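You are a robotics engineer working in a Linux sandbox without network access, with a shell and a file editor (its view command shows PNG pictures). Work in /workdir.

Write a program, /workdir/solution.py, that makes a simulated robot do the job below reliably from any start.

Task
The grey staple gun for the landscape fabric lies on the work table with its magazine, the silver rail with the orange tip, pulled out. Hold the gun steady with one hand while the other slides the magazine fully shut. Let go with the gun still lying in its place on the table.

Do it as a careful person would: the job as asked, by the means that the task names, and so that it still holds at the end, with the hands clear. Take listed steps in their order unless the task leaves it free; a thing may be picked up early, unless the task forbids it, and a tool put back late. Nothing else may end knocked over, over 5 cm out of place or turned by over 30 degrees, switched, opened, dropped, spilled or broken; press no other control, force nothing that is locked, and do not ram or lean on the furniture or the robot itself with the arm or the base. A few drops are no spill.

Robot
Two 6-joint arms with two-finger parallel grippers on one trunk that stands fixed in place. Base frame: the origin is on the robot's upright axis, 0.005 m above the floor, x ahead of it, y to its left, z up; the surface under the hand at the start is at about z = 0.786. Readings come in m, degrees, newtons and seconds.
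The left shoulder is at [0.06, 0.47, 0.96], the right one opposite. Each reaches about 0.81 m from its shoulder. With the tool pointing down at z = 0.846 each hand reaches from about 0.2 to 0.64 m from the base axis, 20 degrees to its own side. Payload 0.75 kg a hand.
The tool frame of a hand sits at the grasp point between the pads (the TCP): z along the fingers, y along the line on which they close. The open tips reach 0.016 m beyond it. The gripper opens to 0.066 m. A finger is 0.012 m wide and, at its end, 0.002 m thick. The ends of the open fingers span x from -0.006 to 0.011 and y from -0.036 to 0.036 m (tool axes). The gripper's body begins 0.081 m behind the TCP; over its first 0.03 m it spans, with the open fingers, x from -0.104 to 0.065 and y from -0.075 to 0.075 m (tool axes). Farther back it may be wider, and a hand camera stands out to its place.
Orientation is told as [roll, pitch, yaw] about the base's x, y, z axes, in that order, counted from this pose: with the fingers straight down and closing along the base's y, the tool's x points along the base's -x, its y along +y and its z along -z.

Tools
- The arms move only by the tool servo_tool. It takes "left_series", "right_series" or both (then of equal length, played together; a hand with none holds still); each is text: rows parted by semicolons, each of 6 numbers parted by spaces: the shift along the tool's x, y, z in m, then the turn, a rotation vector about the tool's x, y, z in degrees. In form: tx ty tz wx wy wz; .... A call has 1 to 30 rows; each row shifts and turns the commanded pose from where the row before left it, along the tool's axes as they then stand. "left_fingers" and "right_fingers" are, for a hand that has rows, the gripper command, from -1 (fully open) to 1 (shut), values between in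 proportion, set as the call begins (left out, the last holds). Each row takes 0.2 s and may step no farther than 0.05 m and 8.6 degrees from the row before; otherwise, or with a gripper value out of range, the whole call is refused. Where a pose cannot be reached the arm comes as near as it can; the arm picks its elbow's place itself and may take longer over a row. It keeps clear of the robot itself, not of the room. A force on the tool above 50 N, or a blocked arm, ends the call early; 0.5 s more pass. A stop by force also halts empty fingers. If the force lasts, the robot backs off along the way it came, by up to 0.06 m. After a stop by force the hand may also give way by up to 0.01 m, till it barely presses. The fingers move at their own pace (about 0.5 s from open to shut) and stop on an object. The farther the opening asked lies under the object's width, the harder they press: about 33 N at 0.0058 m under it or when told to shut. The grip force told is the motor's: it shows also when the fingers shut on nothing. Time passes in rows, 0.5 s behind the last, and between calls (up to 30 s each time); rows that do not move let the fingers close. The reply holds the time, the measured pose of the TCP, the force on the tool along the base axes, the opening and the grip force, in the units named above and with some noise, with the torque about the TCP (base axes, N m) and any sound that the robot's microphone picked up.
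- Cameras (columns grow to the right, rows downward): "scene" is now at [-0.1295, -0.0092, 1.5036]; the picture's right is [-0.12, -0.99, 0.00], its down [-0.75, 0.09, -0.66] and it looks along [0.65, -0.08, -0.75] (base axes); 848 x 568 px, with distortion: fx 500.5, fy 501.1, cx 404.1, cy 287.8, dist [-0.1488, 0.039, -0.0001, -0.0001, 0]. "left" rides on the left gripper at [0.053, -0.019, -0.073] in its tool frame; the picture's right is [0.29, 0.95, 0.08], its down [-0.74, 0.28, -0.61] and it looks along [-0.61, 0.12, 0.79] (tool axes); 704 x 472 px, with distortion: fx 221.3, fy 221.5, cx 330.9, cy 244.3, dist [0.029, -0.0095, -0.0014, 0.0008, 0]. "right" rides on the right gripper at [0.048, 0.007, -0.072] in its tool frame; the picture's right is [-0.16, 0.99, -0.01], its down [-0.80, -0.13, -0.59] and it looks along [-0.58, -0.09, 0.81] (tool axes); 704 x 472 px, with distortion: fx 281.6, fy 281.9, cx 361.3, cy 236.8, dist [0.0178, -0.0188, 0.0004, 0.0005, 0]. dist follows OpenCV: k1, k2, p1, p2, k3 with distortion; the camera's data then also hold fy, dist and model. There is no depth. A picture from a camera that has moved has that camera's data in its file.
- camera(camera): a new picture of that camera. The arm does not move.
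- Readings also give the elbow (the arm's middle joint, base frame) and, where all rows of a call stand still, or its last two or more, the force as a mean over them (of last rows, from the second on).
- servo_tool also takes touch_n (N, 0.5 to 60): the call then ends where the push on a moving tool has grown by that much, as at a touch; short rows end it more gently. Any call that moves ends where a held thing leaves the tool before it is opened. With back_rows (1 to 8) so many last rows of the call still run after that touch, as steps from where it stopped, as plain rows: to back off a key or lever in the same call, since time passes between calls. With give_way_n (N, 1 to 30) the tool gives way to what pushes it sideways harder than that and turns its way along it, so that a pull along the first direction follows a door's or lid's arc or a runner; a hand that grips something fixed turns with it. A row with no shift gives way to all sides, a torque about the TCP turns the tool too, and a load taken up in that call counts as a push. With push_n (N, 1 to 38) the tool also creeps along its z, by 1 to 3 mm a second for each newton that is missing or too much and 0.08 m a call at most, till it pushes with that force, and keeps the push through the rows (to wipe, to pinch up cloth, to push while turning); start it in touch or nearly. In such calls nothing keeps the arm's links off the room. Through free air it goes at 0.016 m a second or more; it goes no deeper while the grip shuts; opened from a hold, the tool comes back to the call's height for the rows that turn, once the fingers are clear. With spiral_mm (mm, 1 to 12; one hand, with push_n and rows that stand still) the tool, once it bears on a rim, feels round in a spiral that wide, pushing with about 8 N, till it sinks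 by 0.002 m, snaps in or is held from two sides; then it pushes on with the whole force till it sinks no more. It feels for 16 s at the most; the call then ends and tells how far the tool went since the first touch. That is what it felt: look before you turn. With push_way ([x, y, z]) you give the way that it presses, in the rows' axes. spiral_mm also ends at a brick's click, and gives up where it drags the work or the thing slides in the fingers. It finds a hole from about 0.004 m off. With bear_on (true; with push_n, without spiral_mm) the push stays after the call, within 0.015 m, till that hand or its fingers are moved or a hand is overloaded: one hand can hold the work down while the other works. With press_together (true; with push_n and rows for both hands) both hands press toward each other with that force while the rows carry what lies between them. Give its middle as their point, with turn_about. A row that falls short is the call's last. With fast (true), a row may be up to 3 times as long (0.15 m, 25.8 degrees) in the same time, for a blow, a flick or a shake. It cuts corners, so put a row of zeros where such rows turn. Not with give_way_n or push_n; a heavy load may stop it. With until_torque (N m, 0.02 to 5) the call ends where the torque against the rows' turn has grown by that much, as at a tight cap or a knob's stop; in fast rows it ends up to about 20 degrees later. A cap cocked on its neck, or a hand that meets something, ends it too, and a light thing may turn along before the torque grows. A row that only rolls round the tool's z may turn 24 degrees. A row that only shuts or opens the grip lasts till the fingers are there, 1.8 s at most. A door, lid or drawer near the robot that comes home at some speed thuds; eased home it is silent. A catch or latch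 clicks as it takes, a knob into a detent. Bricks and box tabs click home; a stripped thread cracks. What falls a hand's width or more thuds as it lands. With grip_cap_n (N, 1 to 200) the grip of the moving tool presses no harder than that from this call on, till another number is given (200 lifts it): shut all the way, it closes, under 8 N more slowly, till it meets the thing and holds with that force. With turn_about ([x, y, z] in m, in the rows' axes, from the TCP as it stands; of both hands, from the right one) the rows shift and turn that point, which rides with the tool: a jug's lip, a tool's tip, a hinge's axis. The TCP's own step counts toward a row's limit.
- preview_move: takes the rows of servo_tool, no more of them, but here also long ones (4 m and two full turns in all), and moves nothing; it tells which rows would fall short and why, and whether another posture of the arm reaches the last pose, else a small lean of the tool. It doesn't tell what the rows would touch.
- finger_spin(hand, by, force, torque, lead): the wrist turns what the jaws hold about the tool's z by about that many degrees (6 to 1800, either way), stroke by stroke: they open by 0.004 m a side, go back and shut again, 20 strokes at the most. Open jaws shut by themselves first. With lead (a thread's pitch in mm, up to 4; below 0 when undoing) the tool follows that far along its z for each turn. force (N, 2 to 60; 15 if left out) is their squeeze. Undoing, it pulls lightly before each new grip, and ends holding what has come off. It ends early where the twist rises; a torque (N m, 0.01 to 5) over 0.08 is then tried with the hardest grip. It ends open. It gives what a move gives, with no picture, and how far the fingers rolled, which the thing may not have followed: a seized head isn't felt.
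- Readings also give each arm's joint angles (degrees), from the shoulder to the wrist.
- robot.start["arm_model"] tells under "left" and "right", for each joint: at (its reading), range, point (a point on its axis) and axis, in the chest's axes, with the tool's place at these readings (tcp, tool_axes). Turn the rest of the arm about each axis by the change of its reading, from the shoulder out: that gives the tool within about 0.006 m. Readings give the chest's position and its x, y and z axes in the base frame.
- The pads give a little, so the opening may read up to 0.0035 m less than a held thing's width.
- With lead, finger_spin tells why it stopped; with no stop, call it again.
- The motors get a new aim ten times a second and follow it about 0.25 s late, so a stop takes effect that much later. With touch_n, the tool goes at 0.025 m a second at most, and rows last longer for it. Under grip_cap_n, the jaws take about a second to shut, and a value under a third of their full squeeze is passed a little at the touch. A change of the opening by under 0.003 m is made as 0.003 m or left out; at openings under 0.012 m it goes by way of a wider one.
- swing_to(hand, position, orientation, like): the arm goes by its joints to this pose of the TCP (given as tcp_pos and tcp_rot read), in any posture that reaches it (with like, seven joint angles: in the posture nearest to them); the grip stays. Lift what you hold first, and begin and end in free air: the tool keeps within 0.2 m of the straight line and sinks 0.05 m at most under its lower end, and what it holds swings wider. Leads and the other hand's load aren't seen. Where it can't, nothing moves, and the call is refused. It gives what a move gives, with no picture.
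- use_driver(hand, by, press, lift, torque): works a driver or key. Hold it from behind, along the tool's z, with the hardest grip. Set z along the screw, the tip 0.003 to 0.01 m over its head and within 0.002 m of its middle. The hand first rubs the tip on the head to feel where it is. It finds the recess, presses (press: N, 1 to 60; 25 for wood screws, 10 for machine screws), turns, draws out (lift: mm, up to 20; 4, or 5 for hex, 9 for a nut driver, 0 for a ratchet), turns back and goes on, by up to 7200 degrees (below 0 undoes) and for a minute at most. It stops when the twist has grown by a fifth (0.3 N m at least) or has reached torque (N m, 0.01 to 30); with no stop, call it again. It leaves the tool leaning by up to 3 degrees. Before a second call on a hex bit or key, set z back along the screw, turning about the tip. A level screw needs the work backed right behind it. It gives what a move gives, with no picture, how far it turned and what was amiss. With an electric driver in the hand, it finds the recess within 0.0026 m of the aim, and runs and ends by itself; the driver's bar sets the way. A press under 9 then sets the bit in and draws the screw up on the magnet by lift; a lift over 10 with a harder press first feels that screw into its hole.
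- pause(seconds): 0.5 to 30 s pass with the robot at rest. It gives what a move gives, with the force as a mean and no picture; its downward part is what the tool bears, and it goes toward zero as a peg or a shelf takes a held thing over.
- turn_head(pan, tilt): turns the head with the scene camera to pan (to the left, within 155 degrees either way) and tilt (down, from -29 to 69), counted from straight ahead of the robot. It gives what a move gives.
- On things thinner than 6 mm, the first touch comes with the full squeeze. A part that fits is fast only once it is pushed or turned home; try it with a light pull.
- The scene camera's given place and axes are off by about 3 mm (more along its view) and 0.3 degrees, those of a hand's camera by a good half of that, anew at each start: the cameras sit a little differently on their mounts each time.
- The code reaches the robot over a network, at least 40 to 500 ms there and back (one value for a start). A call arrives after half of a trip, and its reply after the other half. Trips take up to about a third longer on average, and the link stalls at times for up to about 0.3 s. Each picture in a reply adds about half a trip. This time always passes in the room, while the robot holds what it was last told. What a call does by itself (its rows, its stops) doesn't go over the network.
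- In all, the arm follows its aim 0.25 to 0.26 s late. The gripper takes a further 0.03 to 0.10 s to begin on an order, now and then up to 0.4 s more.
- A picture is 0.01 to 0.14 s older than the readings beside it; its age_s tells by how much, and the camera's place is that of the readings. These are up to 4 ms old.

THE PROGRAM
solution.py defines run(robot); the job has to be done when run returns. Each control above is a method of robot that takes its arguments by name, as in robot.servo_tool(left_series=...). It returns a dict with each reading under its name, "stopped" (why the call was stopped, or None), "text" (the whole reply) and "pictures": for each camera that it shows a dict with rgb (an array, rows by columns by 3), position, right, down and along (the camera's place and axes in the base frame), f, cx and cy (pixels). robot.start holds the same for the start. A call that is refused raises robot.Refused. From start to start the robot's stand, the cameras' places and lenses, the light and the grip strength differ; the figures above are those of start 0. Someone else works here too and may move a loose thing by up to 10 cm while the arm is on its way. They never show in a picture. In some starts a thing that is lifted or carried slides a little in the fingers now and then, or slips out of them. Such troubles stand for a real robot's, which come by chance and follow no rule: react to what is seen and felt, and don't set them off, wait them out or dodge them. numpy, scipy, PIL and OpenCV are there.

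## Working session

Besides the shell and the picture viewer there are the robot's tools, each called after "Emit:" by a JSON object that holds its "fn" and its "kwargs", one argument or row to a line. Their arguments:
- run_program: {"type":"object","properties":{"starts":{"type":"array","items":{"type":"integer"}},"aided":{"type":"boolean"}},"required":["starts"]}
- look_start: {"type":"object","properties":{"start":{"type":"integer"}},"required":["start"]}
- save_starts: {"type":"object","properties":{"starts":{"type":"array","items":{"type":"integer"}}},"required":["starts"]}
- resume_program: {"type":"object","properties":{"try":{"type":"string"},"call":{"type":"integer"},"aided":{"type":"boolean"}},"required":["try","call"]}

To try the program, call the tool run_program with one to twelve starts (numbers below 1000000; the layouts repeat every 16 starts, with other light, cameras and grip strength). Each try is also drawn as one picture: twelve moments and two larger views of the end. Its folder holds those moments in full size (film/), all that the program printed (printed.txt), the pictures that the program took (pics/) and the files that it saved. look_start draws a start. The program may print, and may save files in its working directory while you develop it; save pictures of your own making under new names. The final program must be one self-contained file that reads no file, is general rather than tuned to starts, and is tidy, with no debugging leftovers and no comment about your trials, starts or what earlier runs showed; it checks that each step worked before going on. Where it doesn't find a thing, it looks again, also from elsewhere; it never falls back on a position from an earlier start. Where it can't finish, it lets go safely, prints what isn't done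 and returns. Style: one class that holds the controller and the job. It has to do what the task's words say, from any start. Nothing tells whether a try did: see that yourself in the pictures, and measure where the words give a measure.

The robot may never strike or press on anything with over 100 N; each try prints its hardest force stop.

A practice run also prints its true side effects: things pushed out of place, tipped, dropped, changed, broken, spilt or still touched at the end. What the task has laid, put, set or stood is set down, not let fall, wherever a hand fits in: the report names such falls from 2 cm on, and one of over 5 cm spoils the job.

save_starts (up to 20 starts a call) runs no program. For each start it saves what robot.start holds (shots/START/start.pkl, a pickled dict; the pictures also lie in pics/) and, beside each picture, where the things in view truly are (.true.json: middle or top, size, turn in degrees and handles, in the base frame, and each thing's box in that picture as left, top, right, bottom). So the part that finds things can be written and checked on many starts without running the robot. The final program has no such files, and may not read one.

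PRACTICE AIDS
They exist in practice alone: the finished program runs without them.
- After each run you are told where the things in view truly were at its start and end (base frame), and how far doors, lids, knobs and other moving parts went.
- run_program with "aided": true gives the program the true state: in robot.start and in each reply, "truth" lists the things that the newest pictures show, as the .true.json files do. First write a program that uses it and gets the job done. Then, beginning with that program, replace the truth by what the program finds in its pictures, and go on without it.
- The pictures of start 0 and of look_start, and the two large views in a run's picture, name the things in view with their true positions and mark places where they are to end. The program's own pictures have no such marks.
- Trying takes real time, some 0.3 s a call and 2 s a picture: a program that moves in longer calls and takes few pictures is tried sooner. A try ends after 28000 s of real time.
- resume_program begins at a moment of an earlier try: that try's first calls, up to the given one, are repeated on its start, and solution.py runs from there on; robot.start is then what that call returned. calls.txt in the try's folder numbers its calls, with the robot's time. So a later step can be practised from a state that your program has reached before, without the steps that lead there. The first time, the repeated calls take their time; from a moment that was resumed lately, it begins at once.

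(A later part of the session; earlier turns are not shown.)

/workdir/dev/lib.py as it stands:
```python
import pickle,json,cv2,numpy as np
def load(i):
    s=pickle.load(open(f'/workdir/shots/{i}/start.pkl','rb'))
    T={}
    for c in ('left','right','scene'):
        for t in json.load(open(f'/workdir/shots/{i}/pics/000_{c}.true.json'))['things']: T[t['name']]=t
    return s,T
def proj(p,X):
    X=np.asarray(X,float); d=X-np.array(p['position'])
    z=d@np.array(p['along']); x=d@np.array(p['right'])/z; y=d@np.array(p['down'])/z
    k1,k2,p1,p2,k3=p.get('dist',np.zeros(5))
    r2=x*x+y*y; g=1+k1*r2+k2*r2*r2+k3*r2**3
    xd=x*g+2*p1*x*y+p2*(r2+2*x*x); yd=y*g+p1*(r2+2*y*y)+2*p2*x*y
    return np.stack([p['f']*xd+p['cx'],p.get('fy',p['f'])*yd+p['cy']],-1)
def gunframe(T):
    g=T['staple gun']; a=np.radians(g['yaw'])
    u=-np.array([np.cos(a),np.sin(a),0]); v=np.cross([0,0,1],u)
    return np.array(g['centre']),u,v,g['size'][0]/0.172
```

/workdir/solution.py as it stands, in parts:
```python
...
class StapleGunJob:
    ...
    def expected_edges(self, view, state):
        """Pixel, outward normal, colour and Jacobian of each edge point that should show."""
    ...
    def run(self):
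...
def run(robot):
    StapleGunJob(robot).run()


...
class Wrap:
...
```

```bash
cd /workdir && cat dev/dbg.py && ls runs/005_start1 && cat runs/005_start1/dbg.txt | head -200; cat runs/005_start1/printed.txt
```

```text
# ---- debug
import pickle
np.set_printoptions(precision=1,suppress=True,linewidth=200)
class Wrap:
    def __init__(s,r): s.r=r; s.start=r.start; s.Refused=r.Refused; s.log=[('start',{},r.start)]; s.T={}; s.up(r.start)
    def up(s,o):
        if o.get('pictures'): s.T.update({t['name']:t for t in o.get('truth',[])})
    def __getattr__(s,n):
        def f(**k):
            o=getattr(s.r,n)(**k); s.log.append((n,k,o)); s.up(o); return o
        return f
_out=[]
def P(*a): _out.append(' '.join(str(x) for x in a))
_oi=Setback.__init__
def _ni(s,m): P('SETBACK',m); print('SETBACK',m); _oi(s,m)
Setback.__init__=_ni
class Dbg(StapleGunJob):
    def fit(s,view,prior,cov):
        x,c,a,b=super().fit(view,prior,cov); e=x[ERROR[view['name']]]; T=s.robot.T; t=''
        if 'staple gun' in T and 'staple magazine' in T:
            g=T['staple gun'];k=g['size'][0]/.172; t='true %s %.0f k %.3f trav %.1f'%(np.array([*g['centre'][:2],g['foot_top_z'][0]])*1000,g['yaw'],k,T['staple magazine']['now']/k*1000)
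        P('   #%d fit'%(len(s.robot.log)-1),view['name'][0],'%.2f %.2f'%(a,b),x[:3]*1000,'%.1f k %.3f trav %.1f'%(np.degrees(x[3])-180,x[4],x[5]),'e',e[:3]*1000,np.degrees(e[3:]),t)
        return x,c,a,b
    def move(s,aims,*a,**k):
        import sys
        w=super().move(aims,*a,**k); o=['#%d %s t%.0f'%(len(s.robot.log)-1,sys._getframe(1).f_code.co_name,s.reading['time_s'])]
        if s.holder:
            G=s.gun_axes()
            for h in aims:
                m=(s.spot(h)-(s.on_gun(HOLD_POINT) if h==s.holder else s.on_gun(PUSH_POINT)))@G
                o+=['|',h[0],(m*1000).round(),'lag',((s.read_pose(h)[0]-s.aim[h][0])@G*1000).round(),'F',(s.reading[h+'_wrist_force']@G).round()]
                if h==s.holder: o+=['op',s.reading[h+'_opening']]
                s.fmax=max(getattr(s,'fmax',0),np.linalg.norm(s.reading[h+'_wrist_force']))
        ex={k:v for k,v in s.reading.items() if k not in s.robot.start and 'allow' not in k and 'mean' not in k and 'so far' not in k}
        if ex: print(o[0],ex)
        P(*o,ex or ''); return w
def run(robot):
    w=Wrap(robot); j=Dbg(w)
    try: j.run()
    finally:
        print('fmax %.0f'%j.fmax); open('dbg.txt','w').write('\n'.join(_out)); pickle.dump(w.log,open('log.pkl','wb'))
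calls.txt
dbg.txt
film
film.png
log.pkl
pics
printed.txt
solution.py
   #1 fit s 0.95 0.30 [410.2 149.7 908.2] 83.4 k 1.058 trav 96.7 e [-0.6 -1.5  0.7] [ 0.   0.1 -0.1] true [440. 166. 878.] 83 k 1.105 trav 96.8
   #1 fit s 0.95 0.16 [435.6 157.3 877.4] 83.4 k 1.109 trav 112.7 e [-0.3 -1.7  1. ] [ 0.1  0.3 -0.1] true [440. 166. 878.] 83 k 1.105 trav 96.8
   #1 fit s 0.95 0.35 [440.4 161.6 869.3] 83.5 k 1.117 trav 94.3 e [-0.3 -0.  -0.6] [0.1 0.3 0. ] true [440. 166. 878.] 83 k 1.105 trav 96.8
   #1 fit s 0.95 0.16 [434.6 160.9 874.9] 83.5 k 1.108 trav 112.9 e [-0.1 -0.2 -0.4] [ 0.2  0.4 -0. ] true [440. 166. 878.] 83 k 1.105 trav 96.8
   #1 fit s 0.95 0.35 [469.9 167.8 830.5] 83.5 k 1.176 trav 94.5 e [-0.  -0.5 -2.3] [ 0.   0.4 -0. ] true [440. 166. 878.] 83 k 1.105 trav 96.8
   #1 fit s 0.95 0.16 [433.2 159.1 872.3] 83.4 k 1.106 trav 113.0 e [ 0.2 -0.6 -2.1] [ 0.1  0.5 -0.1] true [440. 166. 878.] 83 k 1.105 trav 96.8
   #1 fit s 0.95 0.35 [467.6 174.1 830.5] 83.7 k 1.175 trav 94.7 e [-0.6  1.5 -2.3] [0.2 0.5 0.2] true [440. 166. 878.] 83 k 1.105 trav 96.8
   #1 fit s 0.95 0.16 [431.4 165.  872.1] 83.6 k 1.106 trav 113.1 e [-0.4  1.4 -2.2] [0.2 0.5 0.2] true [440. 166. 878.] 83 k 1.105 trav 96.8
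   #1 fit s 0.95 0.37 [435.6 161.4 869.6] 83.6 k 1.113 trav 94.6 e [-1.3  0.  -1.4] [0.  0.4 0.1] true [440. 166. 878.] 83 k 1.105 trav 96.8
   #1 fit s 0.95 0.16 [431.4 161.1 873.5] 83.6 k 1.106 trav 113.1 e [-1.1 -0.2 -1.2] [0.2 0.5 0.1] true [440. 166. 878.] 83 k 1.105 trav 96.8
   #1 fit s 0.46 0.00 [506.3 205.2 790.1] 88.0 k 0.993 trav 101.5 e [-0.3 -0.1 -0.2] [-0. -0.  0.] true [440. 166. 878.] 83 k 1.105 trav 96.8
   #1 fit s 0.47 0.00 [509.8 206.3 787.4] 87.7 k 0.994 trav 83.0 e [-0.6 -0.1 -0.4] [-0.  -0.1  0. ] true [440. 166. 878.] 83 k 1.105 trav 96.8
#2 find_gun t3 
   #4 fit s 0.95 0.98 [409.1 152.6 908.1] 83.4 k 1.056 trav 96.4 e [-0.6 -1.   0.9] [ 0.1  0.1 -0.1] true [440. 166. 878.] 83 k 1.105 trav 96.8
   #4 fit s 0.95 1.00 [436.6 161.5 877.3] 83.3 k 1.109 trav 96.2 e [-0.4 -1.2  1. ] [ 0.2  0.2 -0.1] true [440. 166. 878.] 83 k 1.105 trav 96.8
#5 hover t9 | l [ -5.  -7. 104.] lag [-2. -3.  2.] F [-10. -16.  -6.] op 0.055 | r [159.  -3. 101.] lag [-2. -2. 10.] F [-1.  1.  6.] 
   #6 fit s 0.92 1.00 [436.7 162.  877.3] 83.2 k 1.109 trav 96.2 e [-0.4 -1.4  0.9] [ 0.3  0.2 -0.1] true [440. 166. 878.] 83 k 1.105 trav 96.8
   #7 fit l 0.90 0.00 [436.9 162.3 877.4] 83.3 k 1.110 trav 96.1 e [-1.  -4.1 -2.6] [ 2.2  0.6 -1.9] true [440. 166. 878.] 83 k 1.105 trav 96.8
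   #8 fit r 0.00 0.92 [435.2 162.4 879.9] 83.3 k 1.106 trav 96.1 e [-0.9 -4.1 -5.8] [-0.   0.9  1.5] true [440. 166. 878.] 83 k 1.105 trav 96.8
#9 take_hold t12 | l [ 4.  2. 71.] lag [ 2. -1.  7.] F [3. 3. 6.] op 0.055 
   #10 fit s 0.93 1.00 [435.2 162.8 880.1] 83.3 k 1.105 trav 96.2 e [-0.3 -1.   1.2] [ 0.4  0.1 -0.1] true [440. 166. 878.] 83 k 1.105 trav 96.8
   #11 fit l 0.91 0.00 [435.4 162.5 879.8] 83.3 k 1.106 trav 96.1 e [-3.  -3.7 -0.7] [ 2.1  0.2 -1.9] true [440. 166. 878.] 83 k 1.105 trav 96.8
#12 take_hold t14 | l [ 1.  2. 42.] lag [2. 1. 8.] F [1. 3. 6.] op 0.055 
   #13 fit s 0.84 1.00 [435.3 162.7 879.6] 83.2 k 1.106 trav 96.1 e [-0.1 -0.9  1.4] [ 0.4  0.2 -0.1] true [440. 166. 878.] 83 k 1.105 trav 96.8
   #14 fit l 0.92 0.00 [436.  162.7 879.1] 83.3 k 1.108 trav 96.0 e [-2.1 -3.7 -0.6] [ 1.8  0.4 -2. ] true [440. 166. 878.] 83 k 1.105 trav 96.8
#15 take_hold t15 | l [-0.  0. 33.] lag [2. 1. 7.] F [2. 2. 6.] op 0.055 
   #16 fit s 0.82 1.00 [436.  162.9 879.1] 83.2 k 1.108 trav 96.0 e [-0.3 -0.9  1.4] [ 0.4  0.2 -0.1] true [440. 166. 878.] 83 k 1.105 trav 96.8
   #17 fit l 0.92 0.00 [435.7 162.6 879.4] 83.3 k 1.107 trav 96.1 e [-2.4 -3.6 -0.7] [ 1.7  0.8 -2.1] true [440. 166. 878.] 83 k 1.105 trav 96.8
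#18 take_hold t18 | l [-1.  0. -0.] lag [1. 1. 7.] F [2. 3. 5.] op 0.055 
   #19 fit l 0.92 0.00 [435.6 162.6 879.7] 83.3 k 1.106 trav 96.1 e [-2.8 -3.8 -0.7] [ 1.6  0.8 -2.3] true [440. 166. 878.] 83 k 1.105 trav 96.8
#20 take_hold t20 | l [-1.  0. -1.] lag [1. 1. 6.] F [1. 1. 8.] op 0.0392 
   #21 fit l 0.92 0.00 [433.8 162.8 879.7] 83.2 k 1.106 trav 96.1 e [-2.8 -3.8 -0.7] [ 1.6  0.9 -2.3] true [438. 166. 878.] 83 k 1.105 trav 96.8
#22 approach_tip t22 | r [148.   1.  39.] lag [ 0. -0.  8.] F [ 2. -0.  6.] 
   #23 fit r 0.00 1.00 [433.7 162.2 879.7] 83.2 k 1.106 trav 96.1 e [ 0.2 -2.  -5.2] [-0.5  1.   1.9] true [438. 166. 878.] 83 k 1.105 trav 96.8
#24 approach_tip t24 | r [130.   2.  18.] lag [-3.  1. 10.] F [1. 0. 2.] 
   #25 fit r 0.00 0.97 [432.8 161.5 880.3] 83.2 k 1.104 trav 96.2 e [ 2.6  3.2 -2.7] [-2.5  2.6  2.6] true [438. 166. 878.] 83 k 1.105 trav 96.8
#26 approach_tip t25 | r [123.   2.   5.] lag [-2.  4. 11.] F [1. 1. 3.] 
   #27 fit r 0.00 0.14 [432.7 161.4 880.4] 83.2 k 1.104 trav 96.2 e [ 3.   3.7 -2.6] [-2.6  2.7  2.8] true [438. 166. 878.] 83 k 1.105 trav 96.8
   #27 fit r 0.00 0.97 [435.  162.6 877.8] 83.2 k 1.110 trav 96.1 e [3.8 4.3 0.1] [-0.1  0.8  3.2] true [438. 166. 878.] 83 k 1.105 trav 96.8
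#28 approach_tip t27 | r [116.  -3.  -5.] lag [-0.  1.  6.] F [ 9. -5.  4.] 
   #29 fit r 0.00 0.78 [431.5 161.  881.1] 83.3 k 1.101 trav 96.3 e [3.5 9.4 3.4] [-4.9  2.3  4. ] true [438. 166. 878.] 83 k 1.105 trav 96.8
#30 approach_tip t28 | r [112.  -1.  -9.] lag [ 1. -1. -2.] F [ 6. -2.  0.] 
   #31 fit r 0.00 0.70 [431.8 161.1 880.9] 83.3 k 1.102 trav 96.2 e [4.  9.2 3.8] [-4.3  2.2  4.3] true [438. 166. 878.] 83 k 1.105 trav 96.8
#32 approach_tip t29 | r [111.  -3.  -8.] lag [  3.  -3. -10.] F [ 5. -1. -0.] 
   #33 fit r 0.00 0.71 [432.1 161.2 880.8] 83.1 k 1.102 trav 96.2 e [3.2 7.7 2.6] [-4.4  2.4  4. ] true [438. 166. 878.] 83 k 1.105 trav 96.8
#34 push_home t31 | r [95.  2. 13.] lag [ 4. -1.  3.] F [10. -7.  7.] | l [-1.  2. -1.] lag [1. 1. 6.] F [-1. -1.  6.] op 0.039 
   #35 fit r 0.00 0.92 [432.9 160.4 880.4] 83.6 k 1.103 trav 87.4 e [2.9 7.7 2.1] [-4.3  2.7  4. ] true [438. 166. 878.] 83 k 1.105 trav 95.8
#36 push_home t33 | r [98. -3.  8.] lag [ 3. -2. -5.] F [ 4. -6.  1.] | l [-1.  1. -1.] lag [1. 1. 6.] F [ 0. -2.  7.] op 0.039 
#37 shut_magazine t34 | r [123.  -0.  21.] lag [ -3.   1. -11.] F [-13.  10.  -8.] 
#38 shut_magazine t36 | r [142.   1.  60.] lag [ -3.   1. -12.] F [-11.  12.  -6.] 
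   #39 fit r 0.00 0.87 [434.6 161.7 878.5] 83.3 k 1.108 trav 87.4 e [ 4.6  7.2 -0.7] [-4.5  2.1  3.2] true [438. 166. 878.] 83 k 1.105 trav 95.8
   #39 fit r 0.00 0.87 [434.1 162.  879. ] 83.3 k 1.107 trav 89.2 e [ 4.1  7.  -0.3] [-5.1  2.2  3.2] true [438. 166. 878.] 83 k 1.105 trav 95.8
   #40 fit s 0.76 0.95 [434.9 163.4 876.9] 83.0 k 1.111 trav 93.2 e [-0.7 -1.6  1.6] [ 0.5  0.3 -0.2] true [438. 166. 878.] 83 k 1.105 trav 95.8
   #40 fit s 0.76 0.98 [432.4 162.5 879.8] 83.0 k 1.104 trav 95.1 e [-0.1 -1.7  1. ] [ 0.5  0.2 -0.2] true [438. 166. 878.] 83 k 1.105 trav 95.8
#41 approach_tip t38 | r [146.  -0.  52.] lag [-2.  1.  0.] F [-4.  7.  0.] 
   #42 fit r 0.00 0.90 [432.5 162.5 879.8] 82.9 k 1.104 trav 94.9 e [2.  4.8 0. ] [-6.4  3.5  3.2] true [438. 166. 878.] 83 k 1.105 trav 95.8
#43 approach_tip t39 | r [131.  -0.  27.] lag [-3.  1. 11.] F [ 2. -1.  3.] 
   #44 fit r 0.00 0.82 [430.8 161.6 881.5] 82.9 k 1.101 trav 95.1 e [ 3.5 10.6  1.8] [-6.8  4.3  3.4] true [438. 166. 878.] 83 k 1.105 trav 95.8
#45 approach_tip t41 | r [122.   2.   4.] lag [-1.  3. 11.] F [-2. -1.  4.] 
   #46 fit r 0.00 0.73 [431.3 161.6 881.1] 82.8 k 1.102 trav 95.1 e [ 5.4 12.8  1.6] [-7.5  5.1  3.7] true [438. 166. 878.] 83 k 1.105 trav 95.8
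#47 approach_tip t42 | r [114.  -2.  -2.] lag [-0.  0.  9.] F [ 3. -2.  5.] 
   #48 fit r 0.00 0.73 [431.7 161.7 880.6] 82.8 k 1.103 trav 95.1 e [ 6.4 12.2  1.4] [-7.3  5.3  4. ] true [438. 166. 878.] 83 k 1.105 trav 95.8
#49 push_home t44 | r [98. -1. -3.] lag [ 2. -1.  6.] F [14. -7.  4.] | l [-1.  2. -1.] lag [1. 1. 6.] F [-1.  0.  6.] op 0.039 
   #50 fit r 0.00 0.62 [431.1 160.8 881.2] 82.8 k 1.101 trav 92.3 e [ 6.  12.6  1.8] [-7.5  5.3  4.1] true [438. 166. 878.] 83 k 1.105 trav 95.8
#51 push_home t46 | r [79.  0. -0.] lag [ 1. -1.  5.] F [14. -6.  5.] | l [-2.  2. -1.] lag [1. 1. 6.] F [-3. -8.  5.] op 0.039 
   #52 fit r 0.00 0.60 [431.  159.7 881.7] 83.1 k 1.100 trav 74.0 e [ 5.4 12.7  2.1] [-7.5  5.2  4.3] true [438. 166. 878.] 83 k 1.105 trav 81.1
#53 push_home t48 | r [61.  1. -0.] lag [ 2. -0.  5.] F [15. -5.  6.] | l [-2.  2. -2.] lag [1. 1. 6.] F [-4. -5.  4.] op 0.039 
   #54 fit r 0.00 0.71 [430.8 158.7 882.1] 83.2 k 1.099 trav 58.0 e [ 4.9 12.9  2.6] [-7.4  5.3  4.4] true [438. 166. 878.] 83 k 1.105 trav 67.0
#55 push_home t50 | r [42. -0. -0.] lag [2. 0. 5.] F [14. -6.  4.] | l [-3.  1. -2.] lag [1. 1. 6.] F [-5. -9.  1.] op 0.039 
   #56 fit r 0.75 0.70 [427.5 153.1 886.5] 83.0 k 1.091 trav 37.1 e [ 1.1 14.4  7.9] [-5.2  5.1  5.1] true [438. 166. 878.] 83 k 1.105 trav 48.2
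#57 push_home t51 | r [28.  2.  0.] lag [ 1. -1.  5.] F [15. -6.  3.] | l [-8.  1. -2.] lag [1. 1. 6.] F [ -4. -12.   2.] op 0.039 
   #58 fit r 0.86 0.75 [427.9 154.7 886.2] 82.4 k 1.092 trav 31.8 e [ 1.4 14.1  7.4] [-5.   4.8  5.3] true [438. 166. 878.] 83 k 1.105 trav 42.5
#59 push_home t53 | r [25.  3. -1.] lag [ 3. -0.  4.] F [17. -5.  5.] | l [-7.  1. -2.] lag [1. 1. 6.] F [ -6. -12.   2.] op 0.039 
   #60 fit r 0.81 0.71 [427.8 155.8 886.1] 82.1 k 1.092 trav 28.6 e [ 1.5 14.   7. ] [-5.   4.6  5.3] true [438. 166. 878.] 83 k 1.105 trav 38.7
#61 push_home t54 | r [19.  4. -0.] lag [2. 0. 4.] F [16. -6.  4.] | l [-6.  1. -2.] lag [1. 1. 6.] F [ -6. -12.   2.] op 0.039 
   #62 fit r 0.82 0.71 [427.4 157.8 885.6] 81.8 k 1.093 trav 24.7 e [ 2.  13.6  6.5] [-4.9  4.6  5.2] true [438. 166. 878.] 83 k 1.105 trav 34.0
#63 push_home t56 | r [14.  3. -0.] lag [2. 0. 4.] F [18. -5.  5.] | l [-5.  2. -2.] lag [1. 1. 6.] F [ -5. -11.   3.] op 0.039 
   #64 fit r 0.58 0.75 [426.7 159.1 885.3] 81.5 k 1.094 trav 19.8 e [ 2.5 13.3  6.1] [-4.6  4.5  5.1] true [438. 166. 878.] 83 k 1.105 trav 28.8
#65 push_home t57 | r [ 9.  3. -1.] lag [1. 1. 3.] F [17. -4.  4.] | l [-4.  4. -2.] lag [1. 0. 6.] F [-2. -7.  4.] op 0.039 
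   #66 fit r 0.64 0.71 [426.4 161.1 884.9] 81.3 k 1.095 trav 15.9 e [ 3.  12.9  5.7] [-4.4  4.4  5. ] true [438. 166. 878.] 83 k 1.105 trav 23.8
#67 push_home t58 | r [ 7.  5. -0.] lag [3. 2. 3.] F [19. -4.  4.] | l [-3.  5. -2.] lag [0. 0. 6.] F [ -6. -13.   3.] op 0.039 
   #68 fit r 0.60 0.72 [426.6 162.4 884.7] 80.9 k 1.095 trav 13.0 e [ 3.1 12.7  5.4] [-4.3  4.3  5.1] true [438. 167. 878.] 83 k 1.105 trav 20.5
#69 push_home t60 | r [ 4.  5. -2.] lag [5. 5. 2.] F [22. -5.  4.] | l [-3.  5. -2.] lag [-1.  1.  6.] F [ -6. -12.   4.] op 0.039 
   #70 fit r 0.56 0.65 [427.5 163.5 884.5] 80.9 k 1.095 trav 9.6 e [ 3.1 12.5  5.1] [-4.2  4.5  5.2] true [439. 168. 878.] 83 k 1.105 trav 17.2
#71 push_home t62 | r [-0.  4.  0.] lag [5. 6. 2.] F [23. -5.  3.] | l [-5.  6. -2.] lag [-5.  2.  6.] F [ -9. -15.   4.] op 0.0389 
   #72 fit r 0.47 0.75 [428.8 166.1 884.1] 80.6 k 1.096 trav 7.7 e [ 3.3 12.   5. ] [-4.1  4.5  5.3] true [440. 171. 878.] 83 k 1.105 trav 15.2
#73 push_home t63 | r [-2.  5. -0.] lag [7. 9. 1.] F [25. -5.  4.] | l [-3.  6. -2.] lag [-9.  3.  6.] F [-13. -17.   3.] op 0.0389 
   #74 fit r 0.41 0.79 [429.5 167.4 883.9] 80.6 k 1.097 trav 5.3 e [ 3.4 11.7  4.7] [-4.   4.5  5.3] true [440. 171. 878.] 83 k 1.105 trav 11.9
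#75 push_home t64 | r [-4.  5. -1.] lag [ 9. 10.  0.] F [27. -4.  3.] | l [-2.  5. -2.] lag [-13.   4.   6.] F [-13. -13.   6.] op 0.0387 
   #76 fit r 0.56 0.76 [430.  168.4 883.7] 80.7 k 1.097 trav 2.8 e [ 3.5 11.5  4.8] [-4.3  4.7  5.3] true [441. 172. 878.] 83 k 1.105 trav 8.8
#77 push_home t66 | r [-7.  6. -0.] lag [11. 13. -0.] F [29. -6.  3.] | l [-1.  5. -2.] lag [-17.   6.   6.] F [-13. -10.   9.] op 0.0387 
   #78 fit r 0.45 0.76 [430.2 168.8 883.6] 80.7 k 1.097 trav -0.3 e [ 3.5 11.4  4.6] [-4.3  4.8  5.3] true [441. 172. 878.] 83 k 1.105 trav 5.3
#79 push_home t67 | r [-10.   6.  -1.] lag [14. 16. -1.] F [31. -4.  4.] | l [-0.  5. -2.] lag [-20.   7.   6.] F [-19. -18.   4.] op 0.0387 
   #80 fit r 0.39 0.72 [429.9 169.3 883.6] 80.9 k 1.097 trav -2.9 e [ 3.6 11.4  4.2] [-4.2  4.7  5.3] true [441. 172. 878.] 83 k 1.105 trav 1.9
#81 push_home t69 | r [-11.   9.  -3.] lag [17. 21. -4.] F [37. -6.  3.] | l [-0.  6. -2.] lag [-25.   9.   6.] F [-23. -17.   5.] op 0.0387 {'heard': 'thud'}
   #82 fit r 0.39 0.77 [430.  170.5 883.6] 81.1 k 1.097 trav -3.3 e [ 3.6 11.1  3.7] [-4.   4.6  5.4] true [442. 173. 878.] 83 k 1.105 trav 0.7
#83 push_home t71 | r [-10.  10.  -2.] lag [-1.  2.  0.] F [-6.  1.  3.] | l [ 0.  7. -2.] lag [-5.  4.  6.] F [-1.  6. 10.] op 0.0389 
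#84 shut_magazine t73 | r [18.  6. -3.] lag [ -2.  -1. -19.] F [-19.   8.  -6.] 
#85 shut_magazine t74 | r [37.  8. 40.] lag [ -4.   1. -17.] F [-17.   9.  -5.] 
   #86 fit r 0.53 0.87 [432.1 172.6 882.8] 77.8 k 1.099 trav -2.7 e [ 5.3 10.7  4.4] [-1.1  2.5  1.8] true [442. 173. 878.] 82 k 1.105 trav 0.7
   #86 fit r 0.57 0.97 [430.5 172.8 884.5] 78.1 k 1.095 trav -1.5 e [ 3.7 10.1  6.3] [-0.9  3.2  0.9] true [442. 173. 878.] 82 k 1.105 trav 0.7
   #87 fit s 0.78 0.98 [433.1 167.5 884.7] 81.8 k 1.095 trav -1.1 e [ 0.4 -1.5 -0.2] [ 0.7  0.2 -0.4] true [442. 173. 878.] 82 k 1.105 trav 0.7
#88 let_go t76 | l [ 2.  1. -3.] lag [-3.  3.  5.] F [1. 4. 8.] op 0.0547 
#89 let_go t78 | l [ 4. -3. 84.] lag [  0.  -0. -20.] F [-1. -1. -9.] op 0.0549 
#90 let_go t80 | r [38.  5. 92.] lag [ -1.  -0. -22.] F [-1. -1. -9.] 
   #91 fit r 0.97 0.95 [429.1 171.5 886. ] 81.2 k 1.089 trav -0.2 e [5.7 3.5 9.9] [ 0.7 -1.1  0.4] true [439. 174. 878.] 83 k 1.105 trav 0.7
   #91 fit r 0.95 0.89 [429.3 171.7 885.9] 81.2 k 1.090 trav 1.0 e [6.2 3.1 9.9] [ 0.7 -0.6  0.2] true [439. 174. 878.] 83 k 1.105 trav 0.7#81 push_home t69 {'heard': 'thud'}
The magazine is shut and the gun lies on the table.
fmax 38
```

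```bash
cd /workdir && sed -n 288,328p dev/main.py; cat runs/005_start6/dbg.txt; cat dev/t_log.py; cat dev/m.py
```

```text
        spread = np.diag(np.square([0.006, 0.006, 0.002, 0.06, 0.03, 4] + hand + hand + scene))
        for state in self.candidates(view):
            state = self.fit(view, state, spread)[0]
            # One picture cannot tell a near, small gun from a far, large one.
            depth = np.zeros(STATES)
            depth[PLACE], depth[SIZE] = state[PLACE] - view["position"], state[SIZE]
            table = USUAL_TABLE * state[SIZE]
            state += depth * (table - state[2]) / (depth[2] - table)
            state[TRAVEL] = self.scan_travel(view, state)
            state, cov, gun, tip = self.fit(view, state, spread + 0.02 ** 2 * np.outer(depth, depth))
            if gun > 0.65 and tip > 0.5:
                self.state, self.cov = state, cov
                return True
        return False

    def take(self, camera):
        return self.robot.camera(camera=camera)["pictures"][camera]

    def loosened(self, shift, turn, travel=0.0):
        """The covariance after the gun may have slid, turned about its bar or been shut a bit."""
        ways = np.zeros((4, STATES))
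        ways[0, 0] = ways[1, 1] = shift
        ways[2, PLACE] = turn * np.cross(UP, self.state[PLACE] - self.on_gun(HOLD_POINT))
        ways[2, YAW], ways[3, TRAVEL] = turn, travel
        return self.cov + ways.T @ ways

    def look(self, camera, gun=0.6, tip=0.0):
        """Update the filter from a new picture, if it shows these shares of the edges."""
        view = self.make_view(camera, self.take(camera))
        for doubt in (1, 4):
            state, cov, gun_met, tip_met = self.fit(view, self.state, doubt * self.cov)
            if gun_met >= gun and tip_met >= tip:
                self.state, self.cov = state, cov
                return True
        return False

    def gun_drift(self, state):
        """How far the gun's ends lie from where they do in another state."""
        ends = np.array([(-86.0, 0, 0), (86.0, 54, 0)])
        gaps = (self.on_gun(ends) - self.on_gun(ends, state=state)) * LEVEL
        return np.linalg.norm(gaps, axis=1).max()
   #1 fit s 0.93 1.00 [365.3 117.5 790.1] 91.8 k 1.005 trav 101.1 e [-0.1 -0.6 -0.2] [-0.   0.2 -0. ] true [368. 121. 789.] 92 k 1.006 trav 101.5
   #1 fit s 0.93 1.00 [362.9 117.4 791.7] 91.7 k 1.002 trav 101.0 e [ 0.2 -0.7 -0. ] [ 0.   0.3 -0.1] true [368. 121. 789.] 92 k 1.006 trav 101.5
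#2 hover t4 | l [  0.  -2. 107.] lag [ 0. -1.  7.] F [-1. -0.  6.] op 0.0521 | r [150.  -2.  76.] lag [-1. -2. -9.] F [-8. 15. -4.] 
   #3 fit s 0.93 1.00 [362.2 117.6 791.7] 91.8 k 1.000 trav 101.2 e [ 0.4 -0.7  0.1] [ 0.   0.3 -0.1] true [368. 121. 789.] 92 k 1.006 trav 101.5
   #4 fit l 0.89 0.00 [367.7 119.7 785.5] 91.7 k 1.011 trav 101.0 e [-1.8 -6.   0.5] [-2.7  0.9  5.9] true [368. 121. 789.] 92 k 1.006 trav 101.5
   #5 fit r 0.70 1.00 [366.5 119.7 786.9] 91.7 k 1.009 trav 100.9 e [ 1.4 -1.3 -0.2] [2.2 1.2 0.4] true [368. 121. 789.] 92 k 1.006 trav 101.5
#6 take_hold t7 | l [ 2.  1. 67.] lag [ 2. -0.  9.] F [1. 1. 7.] op 0.0521 
   #7 fit s 0.81 1.00 [366.2 119.8 786.8] 91.7 k 1.008 trav 101.0 e [ 0.4 -0.2  0.1] [ 0.1  0.3 -0. ] true [368. 121. 789.] 92 k 1.006 trav 101.5
   #8 fit l 0.88 0.00 [366.5 119.7 786.8] 91.7 k 1.009 trav 100.9 e [-2.5 -4.9  1.6] [-3.1  0.9  6. ] true [368. 121. 789.] 92 k 1.006 trav 101.5
#9 take_hold t9 | l [-1.  2. 42.] lag [1. 2. 9.] F [1. 2. 6.] op 0.0521 
   #10 fit s 0.83 1.00 [366.3 119.8 786.6] 91.7 k 1.008 trav 100.9 e [ 0.4 -0.3  0.1] [ 0.1  0.3 -0.1] true [368. 121. 789.] 92 k 1.006 trav 101.5
   #11 fit l 0.88 0.00 [366.7 119.7 786.6] 91.7 k 1.009 trav 100.9 e [-3.2 -5.1  1.7] [-3.3  0.3  6. ] true [368. 121. 789.] 92 k 1.006 trav 101.5
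#12 take_hold t10 | l [-0.  0. 34.] lag [1. 2. 8.] F [1. 2. 6.] op 0.0521 
   #13 fit s 0.81 1.00 [366.4 119.7 786.5] 91.7 k 1.008 trav 101.0 e [ 0.4 -0.3  0.1] [ 0.1  0.3 -0.1] true [368. 121. 789.] 92 k 1.006 trav 101.5
   #14 fit l 0.88 0.00 [366.5 119.6 786.8] 91.7 k 1.009 trav 100.9 e [-3.1 -4.9  1.6] [-3.4  0.3  5.9] true [368. 121. 789.] 92 k 1.006 trav 101.5
#15 take_hold t12 | l [0. 1. 0.] lag [2. 3. 9.] F [-1.  1.  6.] op 0.0518 
   #16 fit l 0.89 0.00 [366.5 119.7 787. ] 91.7 k 1.008 trav 100.9 e [-3.2 -5.1  1.6] [-3.6  0.7  5.9] true [368. 121. 789.] 92 k 1.006 trav 101.5
#17 take_hold t14 | l [ 1.  1. -0.] lag [2. 2. 8.] F [-7. -6.  6.] op 0.0363 
   #18 fit l 0.89 0.00 [365.4 119.5 787. ] 91.4 k 1.008 trav 100.9 e [-3.2 -5.1  1.7] [-3.6  0.9  5.9] true [367. 121. 789.] 91 k 1.006 trav 101.5
#19 approach_tip t16 | r [143.   4.  59.] lag [-0.  2.  9.] F [-0.  3.  6.] 
   #20 fit r 0.64 1.00 [365.  119.7 787.7] 91.4 k 1.007 trav 101.1 e [ 1.  -1.9 -1.9] [2.5 1.  0.5] true [367. 121. 789.] 91 k 1.006 trav 101.5
#21 approach_tip t18 | r [131.  -4.  11.] lag [ 1. -2.  5.] F [  8. -11.   5.] 
   #22 fit r 0.70 1.00 [365.1 119.7 787.5] 91.4 k 1.007 trav 101.0 e [ 1.3 -1.2 -1.2] [2.3 0.8 0.2] true [367. 121. 789.] 91 k 1.006 trav 101.5
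#23 approach_tip t19 | r [117.   1.   3.] lag [ 0. -2.  4.] F [  9. -11.   4.] 
   #24 fit r 0.86 1.00 [365.3 119.8 787.1] 91.4 k 1.008 trav 101.0 e [ 2.  -1.7 -1. ] [3.1 1.6 0.1] true [367. 121. 789.] 91 k 1.006 trav 101.5
#25 approach_tip t20 | r [110.   0.   1.] lag [ 1. -1.  5.] F [  9. -11.   5.] 
   #26 fit r 0.91 1.00 [365.4 119.8 787. ] 91.4 k 1.009 trav 100.9 e [ 2.  -1.8 -0.9] [ 3.1  1.8 -0.1] true [367. 121. 789.] 91 k 1.006 trav 101.5
#27 push_home t22 | r [93.  0. -1.] lag [ 2. -1.  4.] F [ 10. -12.   4.] | l [ 1.  2. -0.] lag [2. 2. 8.] F [-7. -5.  7.] op 0.0363 
   #28 fit r 0.83 1.00 [365.2 119.5 787.1] 91.4 k 1.009 trav 95.2 e [ 2.  -1.6 -0.8] [ 2.7  2.  -0.3] true [367. 121. 789.] 91 k 1.006 trav 96.5
#29 push_home t24 | r [75.  3. -0.] lag [1. 1. 4.] F [ 11. -12.   3.] | l [ 1.  2. -0.] lag [2. 2. 8.] F [-7. -6.  7.] op 0.0363 
   #30 fit r 0.88 1.00 [365.4 119.7 787. ] 91.3 k 1.009 trav 77.3 e [ 2.  -1.7 -0.8] [ 2.4  2.3 -0.2] true [367. 121. 789.] 91 k 1.006 trav 79.0
#31 push_home t26 | r [56. -1. -0.] lag [ 1. -0.  4.] F [ 11. -12.   3.] | l [ 1.  2. -0.] lag [2. 2. 8.] F [-7. -6.  7.] op 0.0363 
   #32 fit r 0.88 1.00 [365.3 120.1 786.9] 91.3 k 1.009 trav 59.8 e [ 2.2 -1.8 -0.9] [ 2.3  2.5 -0.3] true [367. 121. 789.] 91 k 1.006 trav 61.0
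#33 push_home t27 | r [40.  1.  0.] lag [2. 1. 4.] F [ 12. -13.   3.] | l [ 1.  2. -0.] lag [2. 2. 8.] F [-8. -6.  5.] op 0.0363 
   #34 fit r 0.92 1.00 [365.4 121.  786.8] 91.3 k 1.009 trav 44.0 e [ 2.2 -2.  -1.7] [ 2.2  2.9 -0.2] true [367. 121. 789.] 91 k 1.006 trav 44.6
#35 push_home t29 | r [28.  0.  0.] lag [2. 1. 4.] F [ 14. -13.   3.] | l [ 2.  2. -0.] lag [2. 2. 8.] F [-6. -5.  6.] op 0.0363 
   #36 fit r 0.90 1.00 [365.3 121.3 786.7] 91.3 k 1.009 trav 31.6 e [ 2.3 -2.1 -1.8] [ 2.2  3.  -0.3] true [367. 121. 789.] 91 k 1.006 trav 31.9
#37 push_home t30 | r [23.  1.  0.] lag [2. 1. 4.] F [ 14. -13.   4.] | l [ 2.  2. -0.] lag [2. 2. 8.] F [-7. -6.  5.] op 0.0363 
   #38 fit r 0.89 1.00 [365.2 121.5 786.7] 91.2 k 1.009 trav 25.8 e [ 2.3 -2.1 -1.8] [ 2.2  3.1 -0.3] true [367. 121. 789.] 91 k 1.006 trav 25.9
#39 push_home t32 | r [18.  2. -0.] lag [3. 2. 4.] F [ 15. -14.   3.] | l [ 2.  2. -0.] lag [2. 2. 8.] F [-6. -6.  7.] op 0.0363 
   #40 fit r 0.87 1.00 [365.3 121.6 786.7] 91.3 k 1.009 trav 21.5 e [ 2.3 -2.2 -1.8] [ 2.1  3.1 -0.3] true [367. 121. 789.] 91 k 1.006 trav 21.5
#41 push_home t33 | r [14.  1. -2.] lag [6. 3. 3.] F [ 17. -14.   4.] | l [ 2.  2. -0.] lag [2. 2. 8.] F [-3. -2.  6.] op 0.0363 
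   #42 fit r 0.88 1.00 [365.4 122.1 786.7] 91.2 k 1.009 trav 18.0 e [ 2.3 -2.3 -1.8] [ 2.1  3.1 -0.2] true [367. 121. 789.] 91 k 1.006 trav 18.0
#43 push_home t34 | r [11.  3. -1.] lag [8. 6. 2.] F [ 19. -14.   3.] | l [ 2.  2. -0.] lag [2. 2. 8.] F [-2.  0.  8.] op 0.0363 
   #44 fit r 0.88 1.00 [365.5 122.6 786.7] 91.3 k 1.009 trav 14.8 e [ 2.3 -2.3 -1.8] [ 2.1  3.2 -0.2] true [367. 122. 789.] 92 k 1.006 trav 14.9
#45 push_home t36 | r [ 8.  2. -1.] lag [10.  7.  1.] F [ 19. -13.   3.] | l [ 2.  3. -0.] lag [0. 3. 8.] F [-5. -1.  7.] op 0.0363 
   #46 fit r 0.87 1.00 [366.3 123.5 786.6] 91.4 k 1.009 trav 11.9 e [ 2.2 -2.5 -2. ] [ 2.   3.2 -0.2] true [368. 123. 789.] 92 k 1.006 trav 12.1
#47 push_home t37 | r [ 5.  1. -1.] lag [12.  9.  0.] F [ 23. -14.   4.] | l [ 2.  3. -1.] lag [-2.  4.  8.] F [-3.  1. 10.] op 0.036 
   #48 fit r 0.87 1.00 [366.8 124.5 786.6] 91.2 k 1.009 trav 9.0 e [ 2.1 -2.7 -2. ] [ 2.   3.3 -0. ] true [369. 124. 789.] 91 k 1.006 trav 9.3
#49 push_home t39 | r [ 2.  1. -1.] lag [14. 11. -1.] F [ 25. -13.   3.] | l [ 3.  3. -1.] lag [-4.  6.  8.] F [-10.  -5.  10.] op 0.036 
   #50 fit r 0.87 1.00 [366.9 125.1 786.6] 91.0 k 1.009 trav 5.3 e [ 2.2 -2.7 -2. ] [2.  3.3 0. ] true [369. 124. 789.] 91 k 1.006 trav 5.7
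#51 push_home t40 | r [-1. -0. -0.] lag [16. 12. -1.] F [ 27. -14.   2.] | l [ 2.  3. -1.] lag [-7.  7.  7.] F [-13.  -3.   7.] op 0.036 
   #52 fit r 0.85 0.96 [366.9 126.3 786.6] 90.8 k 1.009 trav 2.3 e [ 2.2 -2.9 -2.1] [2.  3.3 0.1] true [369. 126. 789.] 91 k 1.006 trav 2.9
#53 push_home t41 | r [-4.  2. -1.] lag [18. 15. -3.] F [ 29. -15.   3.] | l [ 2.  3. -1.] lag [-11.   9.   7.] F [-20.  -6.   7.] op 0.036 
   #54 fit r 0.85 1.00 [367.2 127.3 786.5] 90.7 k 1.010 trav 0.3 e [ 2.2 -3.  -2. ] [2.  3.4 0.2] true [370. 127. 789.] 91 k 1.006 trav 0.8
#55 push_home t43 | r [-3.  4. -2.] lag [24. 20. -5.] F [ 34. -15.   4.] | l [ 3.  2. -2.] lag [-15.  11.   7.] F [-25. -12.  12.] op 0.0356 
   #56 fit r 0.84 1.00 [366.7 127.9 786.5] 90.6 k 1.010 trav 0.3 e [ 2.3 -3.1 -2. ] [1.9 3.3 0.2] true [369. 128. 789.] 91 k 1.006 trav 0.8
#57 push_home t45 | r [-2.  5. -2.] lag [1. 1. 0.] F [-5.  6.  2.] | l [ 4.  4. -2.] lag [-2.  5.  7.] F [ 3.  7. 10.] op 0.036 
#58 shut_magazine t47 | r [28.  0.  2.] lag [  1.  -4. -16.] F [-14.  15.  -6.] 
#59 shut_magazine t48 | r [46.  1. 45.] lag [ -2.  -2. -13.] F [-13.  13.  -5.] 
   #60 fit r 0.79 1.00 [367.3 128.4 786. ] 89.3 k 1.011 trav 0.6 e [ 3.1 -2.5 -3. ] [ 2.9  3.2 -0.1] true [368. 126. 789.] 90 k 1.006 trav 0.8
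   #60 fit r 0.79 1.00 [367.2 128.5 786.2] 89.4 k 1.010 trav 1.4 e [ 3.  -2.8 -2.8] [ 3.   3.2 -0.3] true [368. 126. 789.] 90 k 1.006 trav 0.8
   #61 fit s 0.72 0.88 [367.4 125.  785.5] 89.7 k 1.009 trav 0.9 e [ 0.3 -0.3  0.6] [ 0.1  0.3 -0.1] true [368. 126. 789.] 90 k 1.006 trav 0.8
#62 let_go t50 | l [ 4.  1. -2.] lag [2. 2. 7.] F [-1.  2.  4.] op 0.0518 
#63 let_go t52 | l [-1. -5. 86.] lag [ -2.  -3. -16.] F [ 2.  1. -8.] op 0.0521 
#64 let_go t54 | r [44.  2. 85.] lag [  1.  -4. -17.] F [-0. -1. -8.] 
   #65 fit r 0.80 0.90 [365.9 126.9 785.7] 89.1 k 1.009 trav 0.9 e [ 5.6 -5.5 -2. ] [ 1.6  1.6 -0.3] true [362. 128. 789.] 90 k 1.006 trav 0.8
   #65 fit r 0.80 0.90 [365.9 126.9 785.7] 89.1 k 1.009 trav 1.1 e [ 5.6 -5.5 -2. ] [ 1.6  1.6 -0.3] true [362. 128. 789.] 90 k 1.006 trav 0.8import sys; sys.path[:0]=['dev','.']
from t_scene import *
def views(d):
    L=pickle.load(open(d+'/log.pkl','rb')); r=Rb(); r.start=L[0]; j=S.StapleGunJob(r); T={}
    for n,e in enumerate(L):
        if 'left_tcp_pos' in e: j.reading=e
        if e.get('pictures'): T.update({t['name']:t for t in e['truth']})
        for c,p in e.get('pictures',{}).items(): yield j,n,c,p,dict(T)
if __name__=='__main__':
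  for d in sys.argv[1:]:
    E=np.zeros(24); print(d)
    for j,n,c,p,T in views(d):
        if c=='scene' or (20<n<60 and n%8>1): continue
        x=np.zeros(24); x[:6]=truth(T); h=[.01]*3+[.05]*3
        P=np.diag(np.square([.0003,.0003,.0003,.004,.002,3]+h+h+h))
        v=j.make_view(c,p); t=time.time(); x,P,a,b=j.fit(v,x,P); e=x[S.ERROR[c]]
        print(n,c[0],'%.2f %.2f %.1fs'%(a,b,time.time()-t),e[:3]*1000,np.degrees(e[3:]),'trav %.1f'%err(x,T)[5],np.sqrt(np.diag(P))[S.ERROR[c]][:3]*1000)
        cv2.imwrite(f'dev/g{n}{c[0]}.png',draw(j,v,x))
import sys,cv2,numpy as np
out,cols,w=sys.argv[1],int(sys.argv[2]),int(sys.argv[3]); ims=[]
for f in sys.argv[4:]:
    im=cv2.imread(f); im=cv2.resize(im,(w,int(w*0.67)),interpolation=cv2.INTER_AREA); cv2.putText(im,'/'.join(f.split('/')[-3::2]),(5,15),0,.5,(0,255,255),1); ims.append(im)
while len(ims)%cols: ims.append(ims[0]*0)
cv2.imwrite(out,np.vstack([np.hstack(ims[i:i+cols]) for i in range(0,len(ims),cols)]))
```

View /workdir/runs/005_start1/film.png

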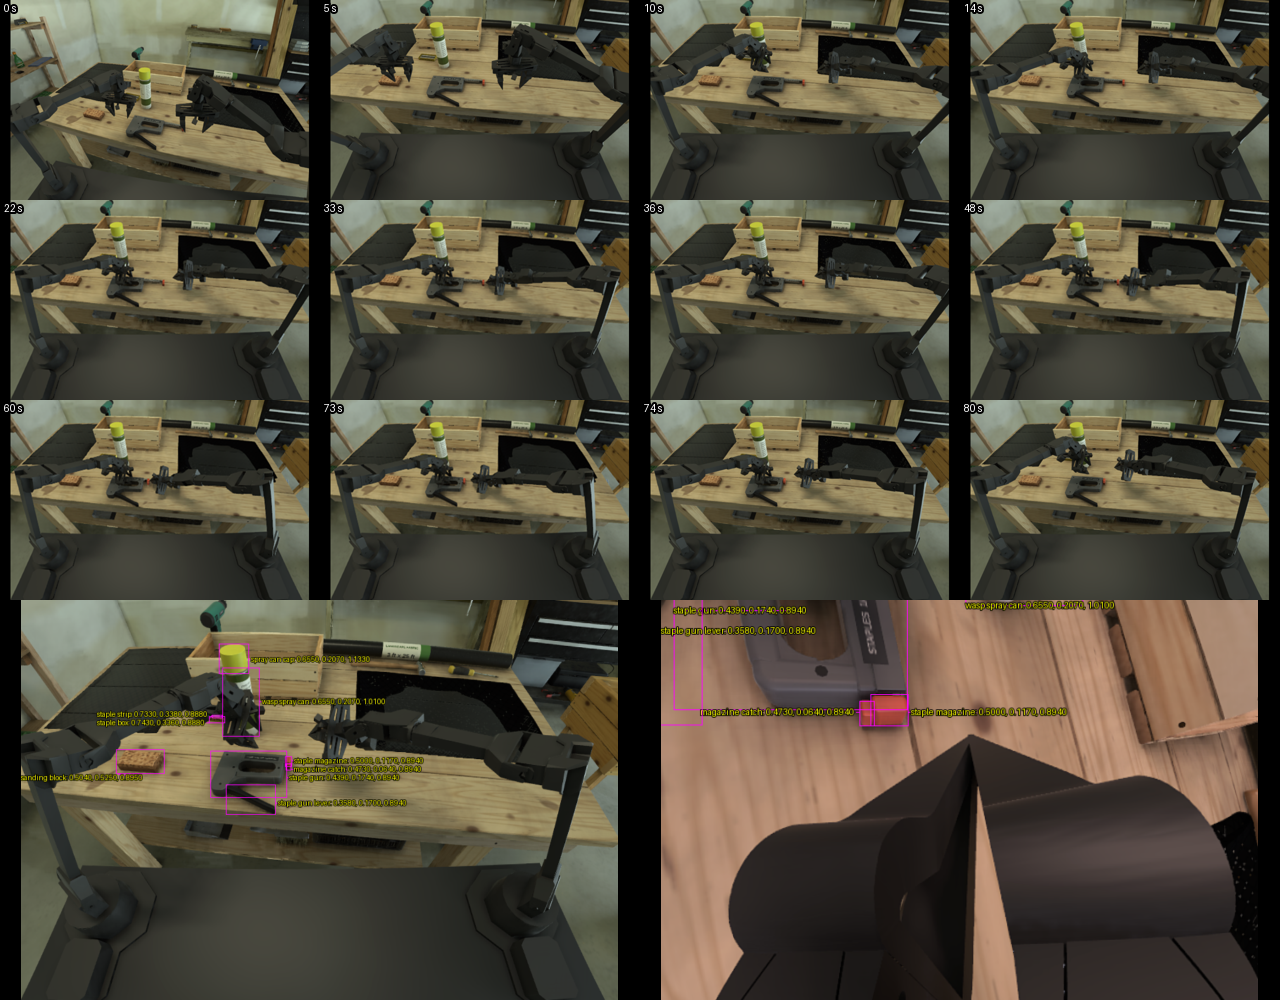

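```bash
cd /workdir && cat dev/t_scene.py | head -60; cat > dev/replay.py <<'EOF'
import sys,pickle,importlib.util,cv2,numpy as np,os
def load(path):
    spec=importlib.util.spec_from_file_location('S',path); S=importlib.util.module_from_spec(spec); spec.loader.exec_module(S); return S
class Fake:
    class Refused(Exception): pass
    def __init__(s,L): s.L=L; s.start=L[0][2]; s.i=0
    def __getattr__(s,n):
        def f(**k):
            s.i+=1
            if s.i>=len(s.L) or s.L[s.i][0]!=n or (n=='camera' and s.L[s.i][1]!=k): raise SystemExit('diverged at %d'%s.i)
            return s.L[s.i][2]
        return f
def draw(S,j,v,x,Z=2):
    im=cv2.resize(v['rgb'][...,::-1].copy(),None,fx=Z,fy=Z,interpolation=cv2.INTER_CUBIC)
    p,n,c,_=j.expected_edges(v,x)
    for q,k in zip(p,c): cv2.circle(im,tuple(np.rint((q+.5)*Z-.5).astype(int)),1,[(0,255,0),(255,255,0),(255,0,0)][k],-1)
    cs,_=cv2.findContours(cv2.resize(v['free'].astype(np.uint8),None,fx=Z,fy=Z),cv2.RETR_LIST,cv2.CHAIN_APPROX_SIMPLE); cv2.drawContours(im,cs,-1,(0,255,255),1)
    return im
if __name__=='__main__':
    d=sys.argv[1]; S=load(sys.argv[2] if len(sys.argv)>2 else d+'/solution.py'); L=pickle.load(open(d+'/log.pkl','rb'))
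    os.system('rm -rf dev/o; mkdir -p dev/o'); F=Fake(L)
    class J(S.Dbg):
        def fit(s,v,p,c):
            r=super().fit(v,p,c); cv2.imwrite('dev/o/%03d%s.png'%(F.i,v['name'][0]),draw(S,s,v,r[0])); return r
    try: J(S.Wrap(F)).run()
    finally: open('dev/o/dbg.txt','w').write('\n'.join(S._out))
EOF
python3 dev/replay.py runs/005_start1; ls dev/o; python3 dev/m.py dev/x.png 3 640 dev/o/{008,023,025,027,029,031,033,035,039}r.png
```

```text
import sys,time,glob,os; sys.path[:0]=['dev','.']
from lib import *
import solution as S
np.set_printoptions(precision=1,suppress=True,linewidth=200)
class Rb: pass
def truth(T):
    g=T['staple gun'];k=g['size'][0]/.172; m=T.get('staple magazine',{})
    return np.array([*g['centre'][:2],g['foot_top_z'][0],np.radians(g['yaw']-180),k,m.get('now',np.nan)/k*1000])
def err(x,T):
    d=x[:6]-truth(T); d[3]=(d[3]+np.pi)%(2*np.pi)-np.pi
    return d*[1000,1000,1000,57.3,100,1]
def draw(j,v,x,z=1):
    im=v['rgb'][...,::-1].copy(); im[~v['free'],0]=120; im=cv2.resize(im,None,fx=z,fy=z,interpolation=cv2.INTER_CUBIC)
    p,n,c,J=j.expected_edges(v,x)
    for a,b in zip(p,c): cv2.circle(im,tuple(np.rint((a+.5)*z-.5).astype(int).tolist()),1,[(0,255,0),(255,255,0),(255,0,0)][b],-1)
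    return im
if __name__=='__main__':
  for i in [int(a) for a in sys.argv[1:]] or sorted(int(os.path.basename(d)) for d in glob.glob('shots/*')):
    s,T=load(i); r=Rb(); r.start=s; j=S.StapleGunJob(r); t=time.time()
    v=j.make_view('scene',s['pictures']['scene']); ok=j.detect(v)
    print(i,ok,'%.2f %.2f'%j.quality,'%.1fs'%(time.time()-t),err(j.state,T) if ok else '',end=' ')
    if ok:
        v=j.make_view('left',s['pictures']['left']); x,P,a,b=j.fit(v,j.state,j.cov)
        print('| left %.2f %.2f'%(a,b),err(x,T),x[6:9]*1000,np.degrees(x[9:12]),end='')
        cv2.imwrite(f'dev/f{i}.png',draw(j,v,x))
    print()
#81 push_home t69 {'heard': 'thud'}
The magazine is shut and the gun lies on the table.
001s.png
004s.png
006s.png
007l.png
008r.png
010s.png
011l.png
013s.png
014l.png
016s.png
017l.png
019l.png
021l.png
023r.png
025r.png
027r.png
029r.png
031r.png
033r.png
035r.png
039r.png
040s.png
042r.png
044r.png
046r.png
048r.png
050r.png
052r.png
054r.png
056r.png
058r.png
060r.png
062r.png
064r.png
066r.png
068r.png
070r.png
072r.png
074r.png
076r.png
078r.png
080r.png
082r.png
086r.png
087s.png
091r.png
dbg.txt
```

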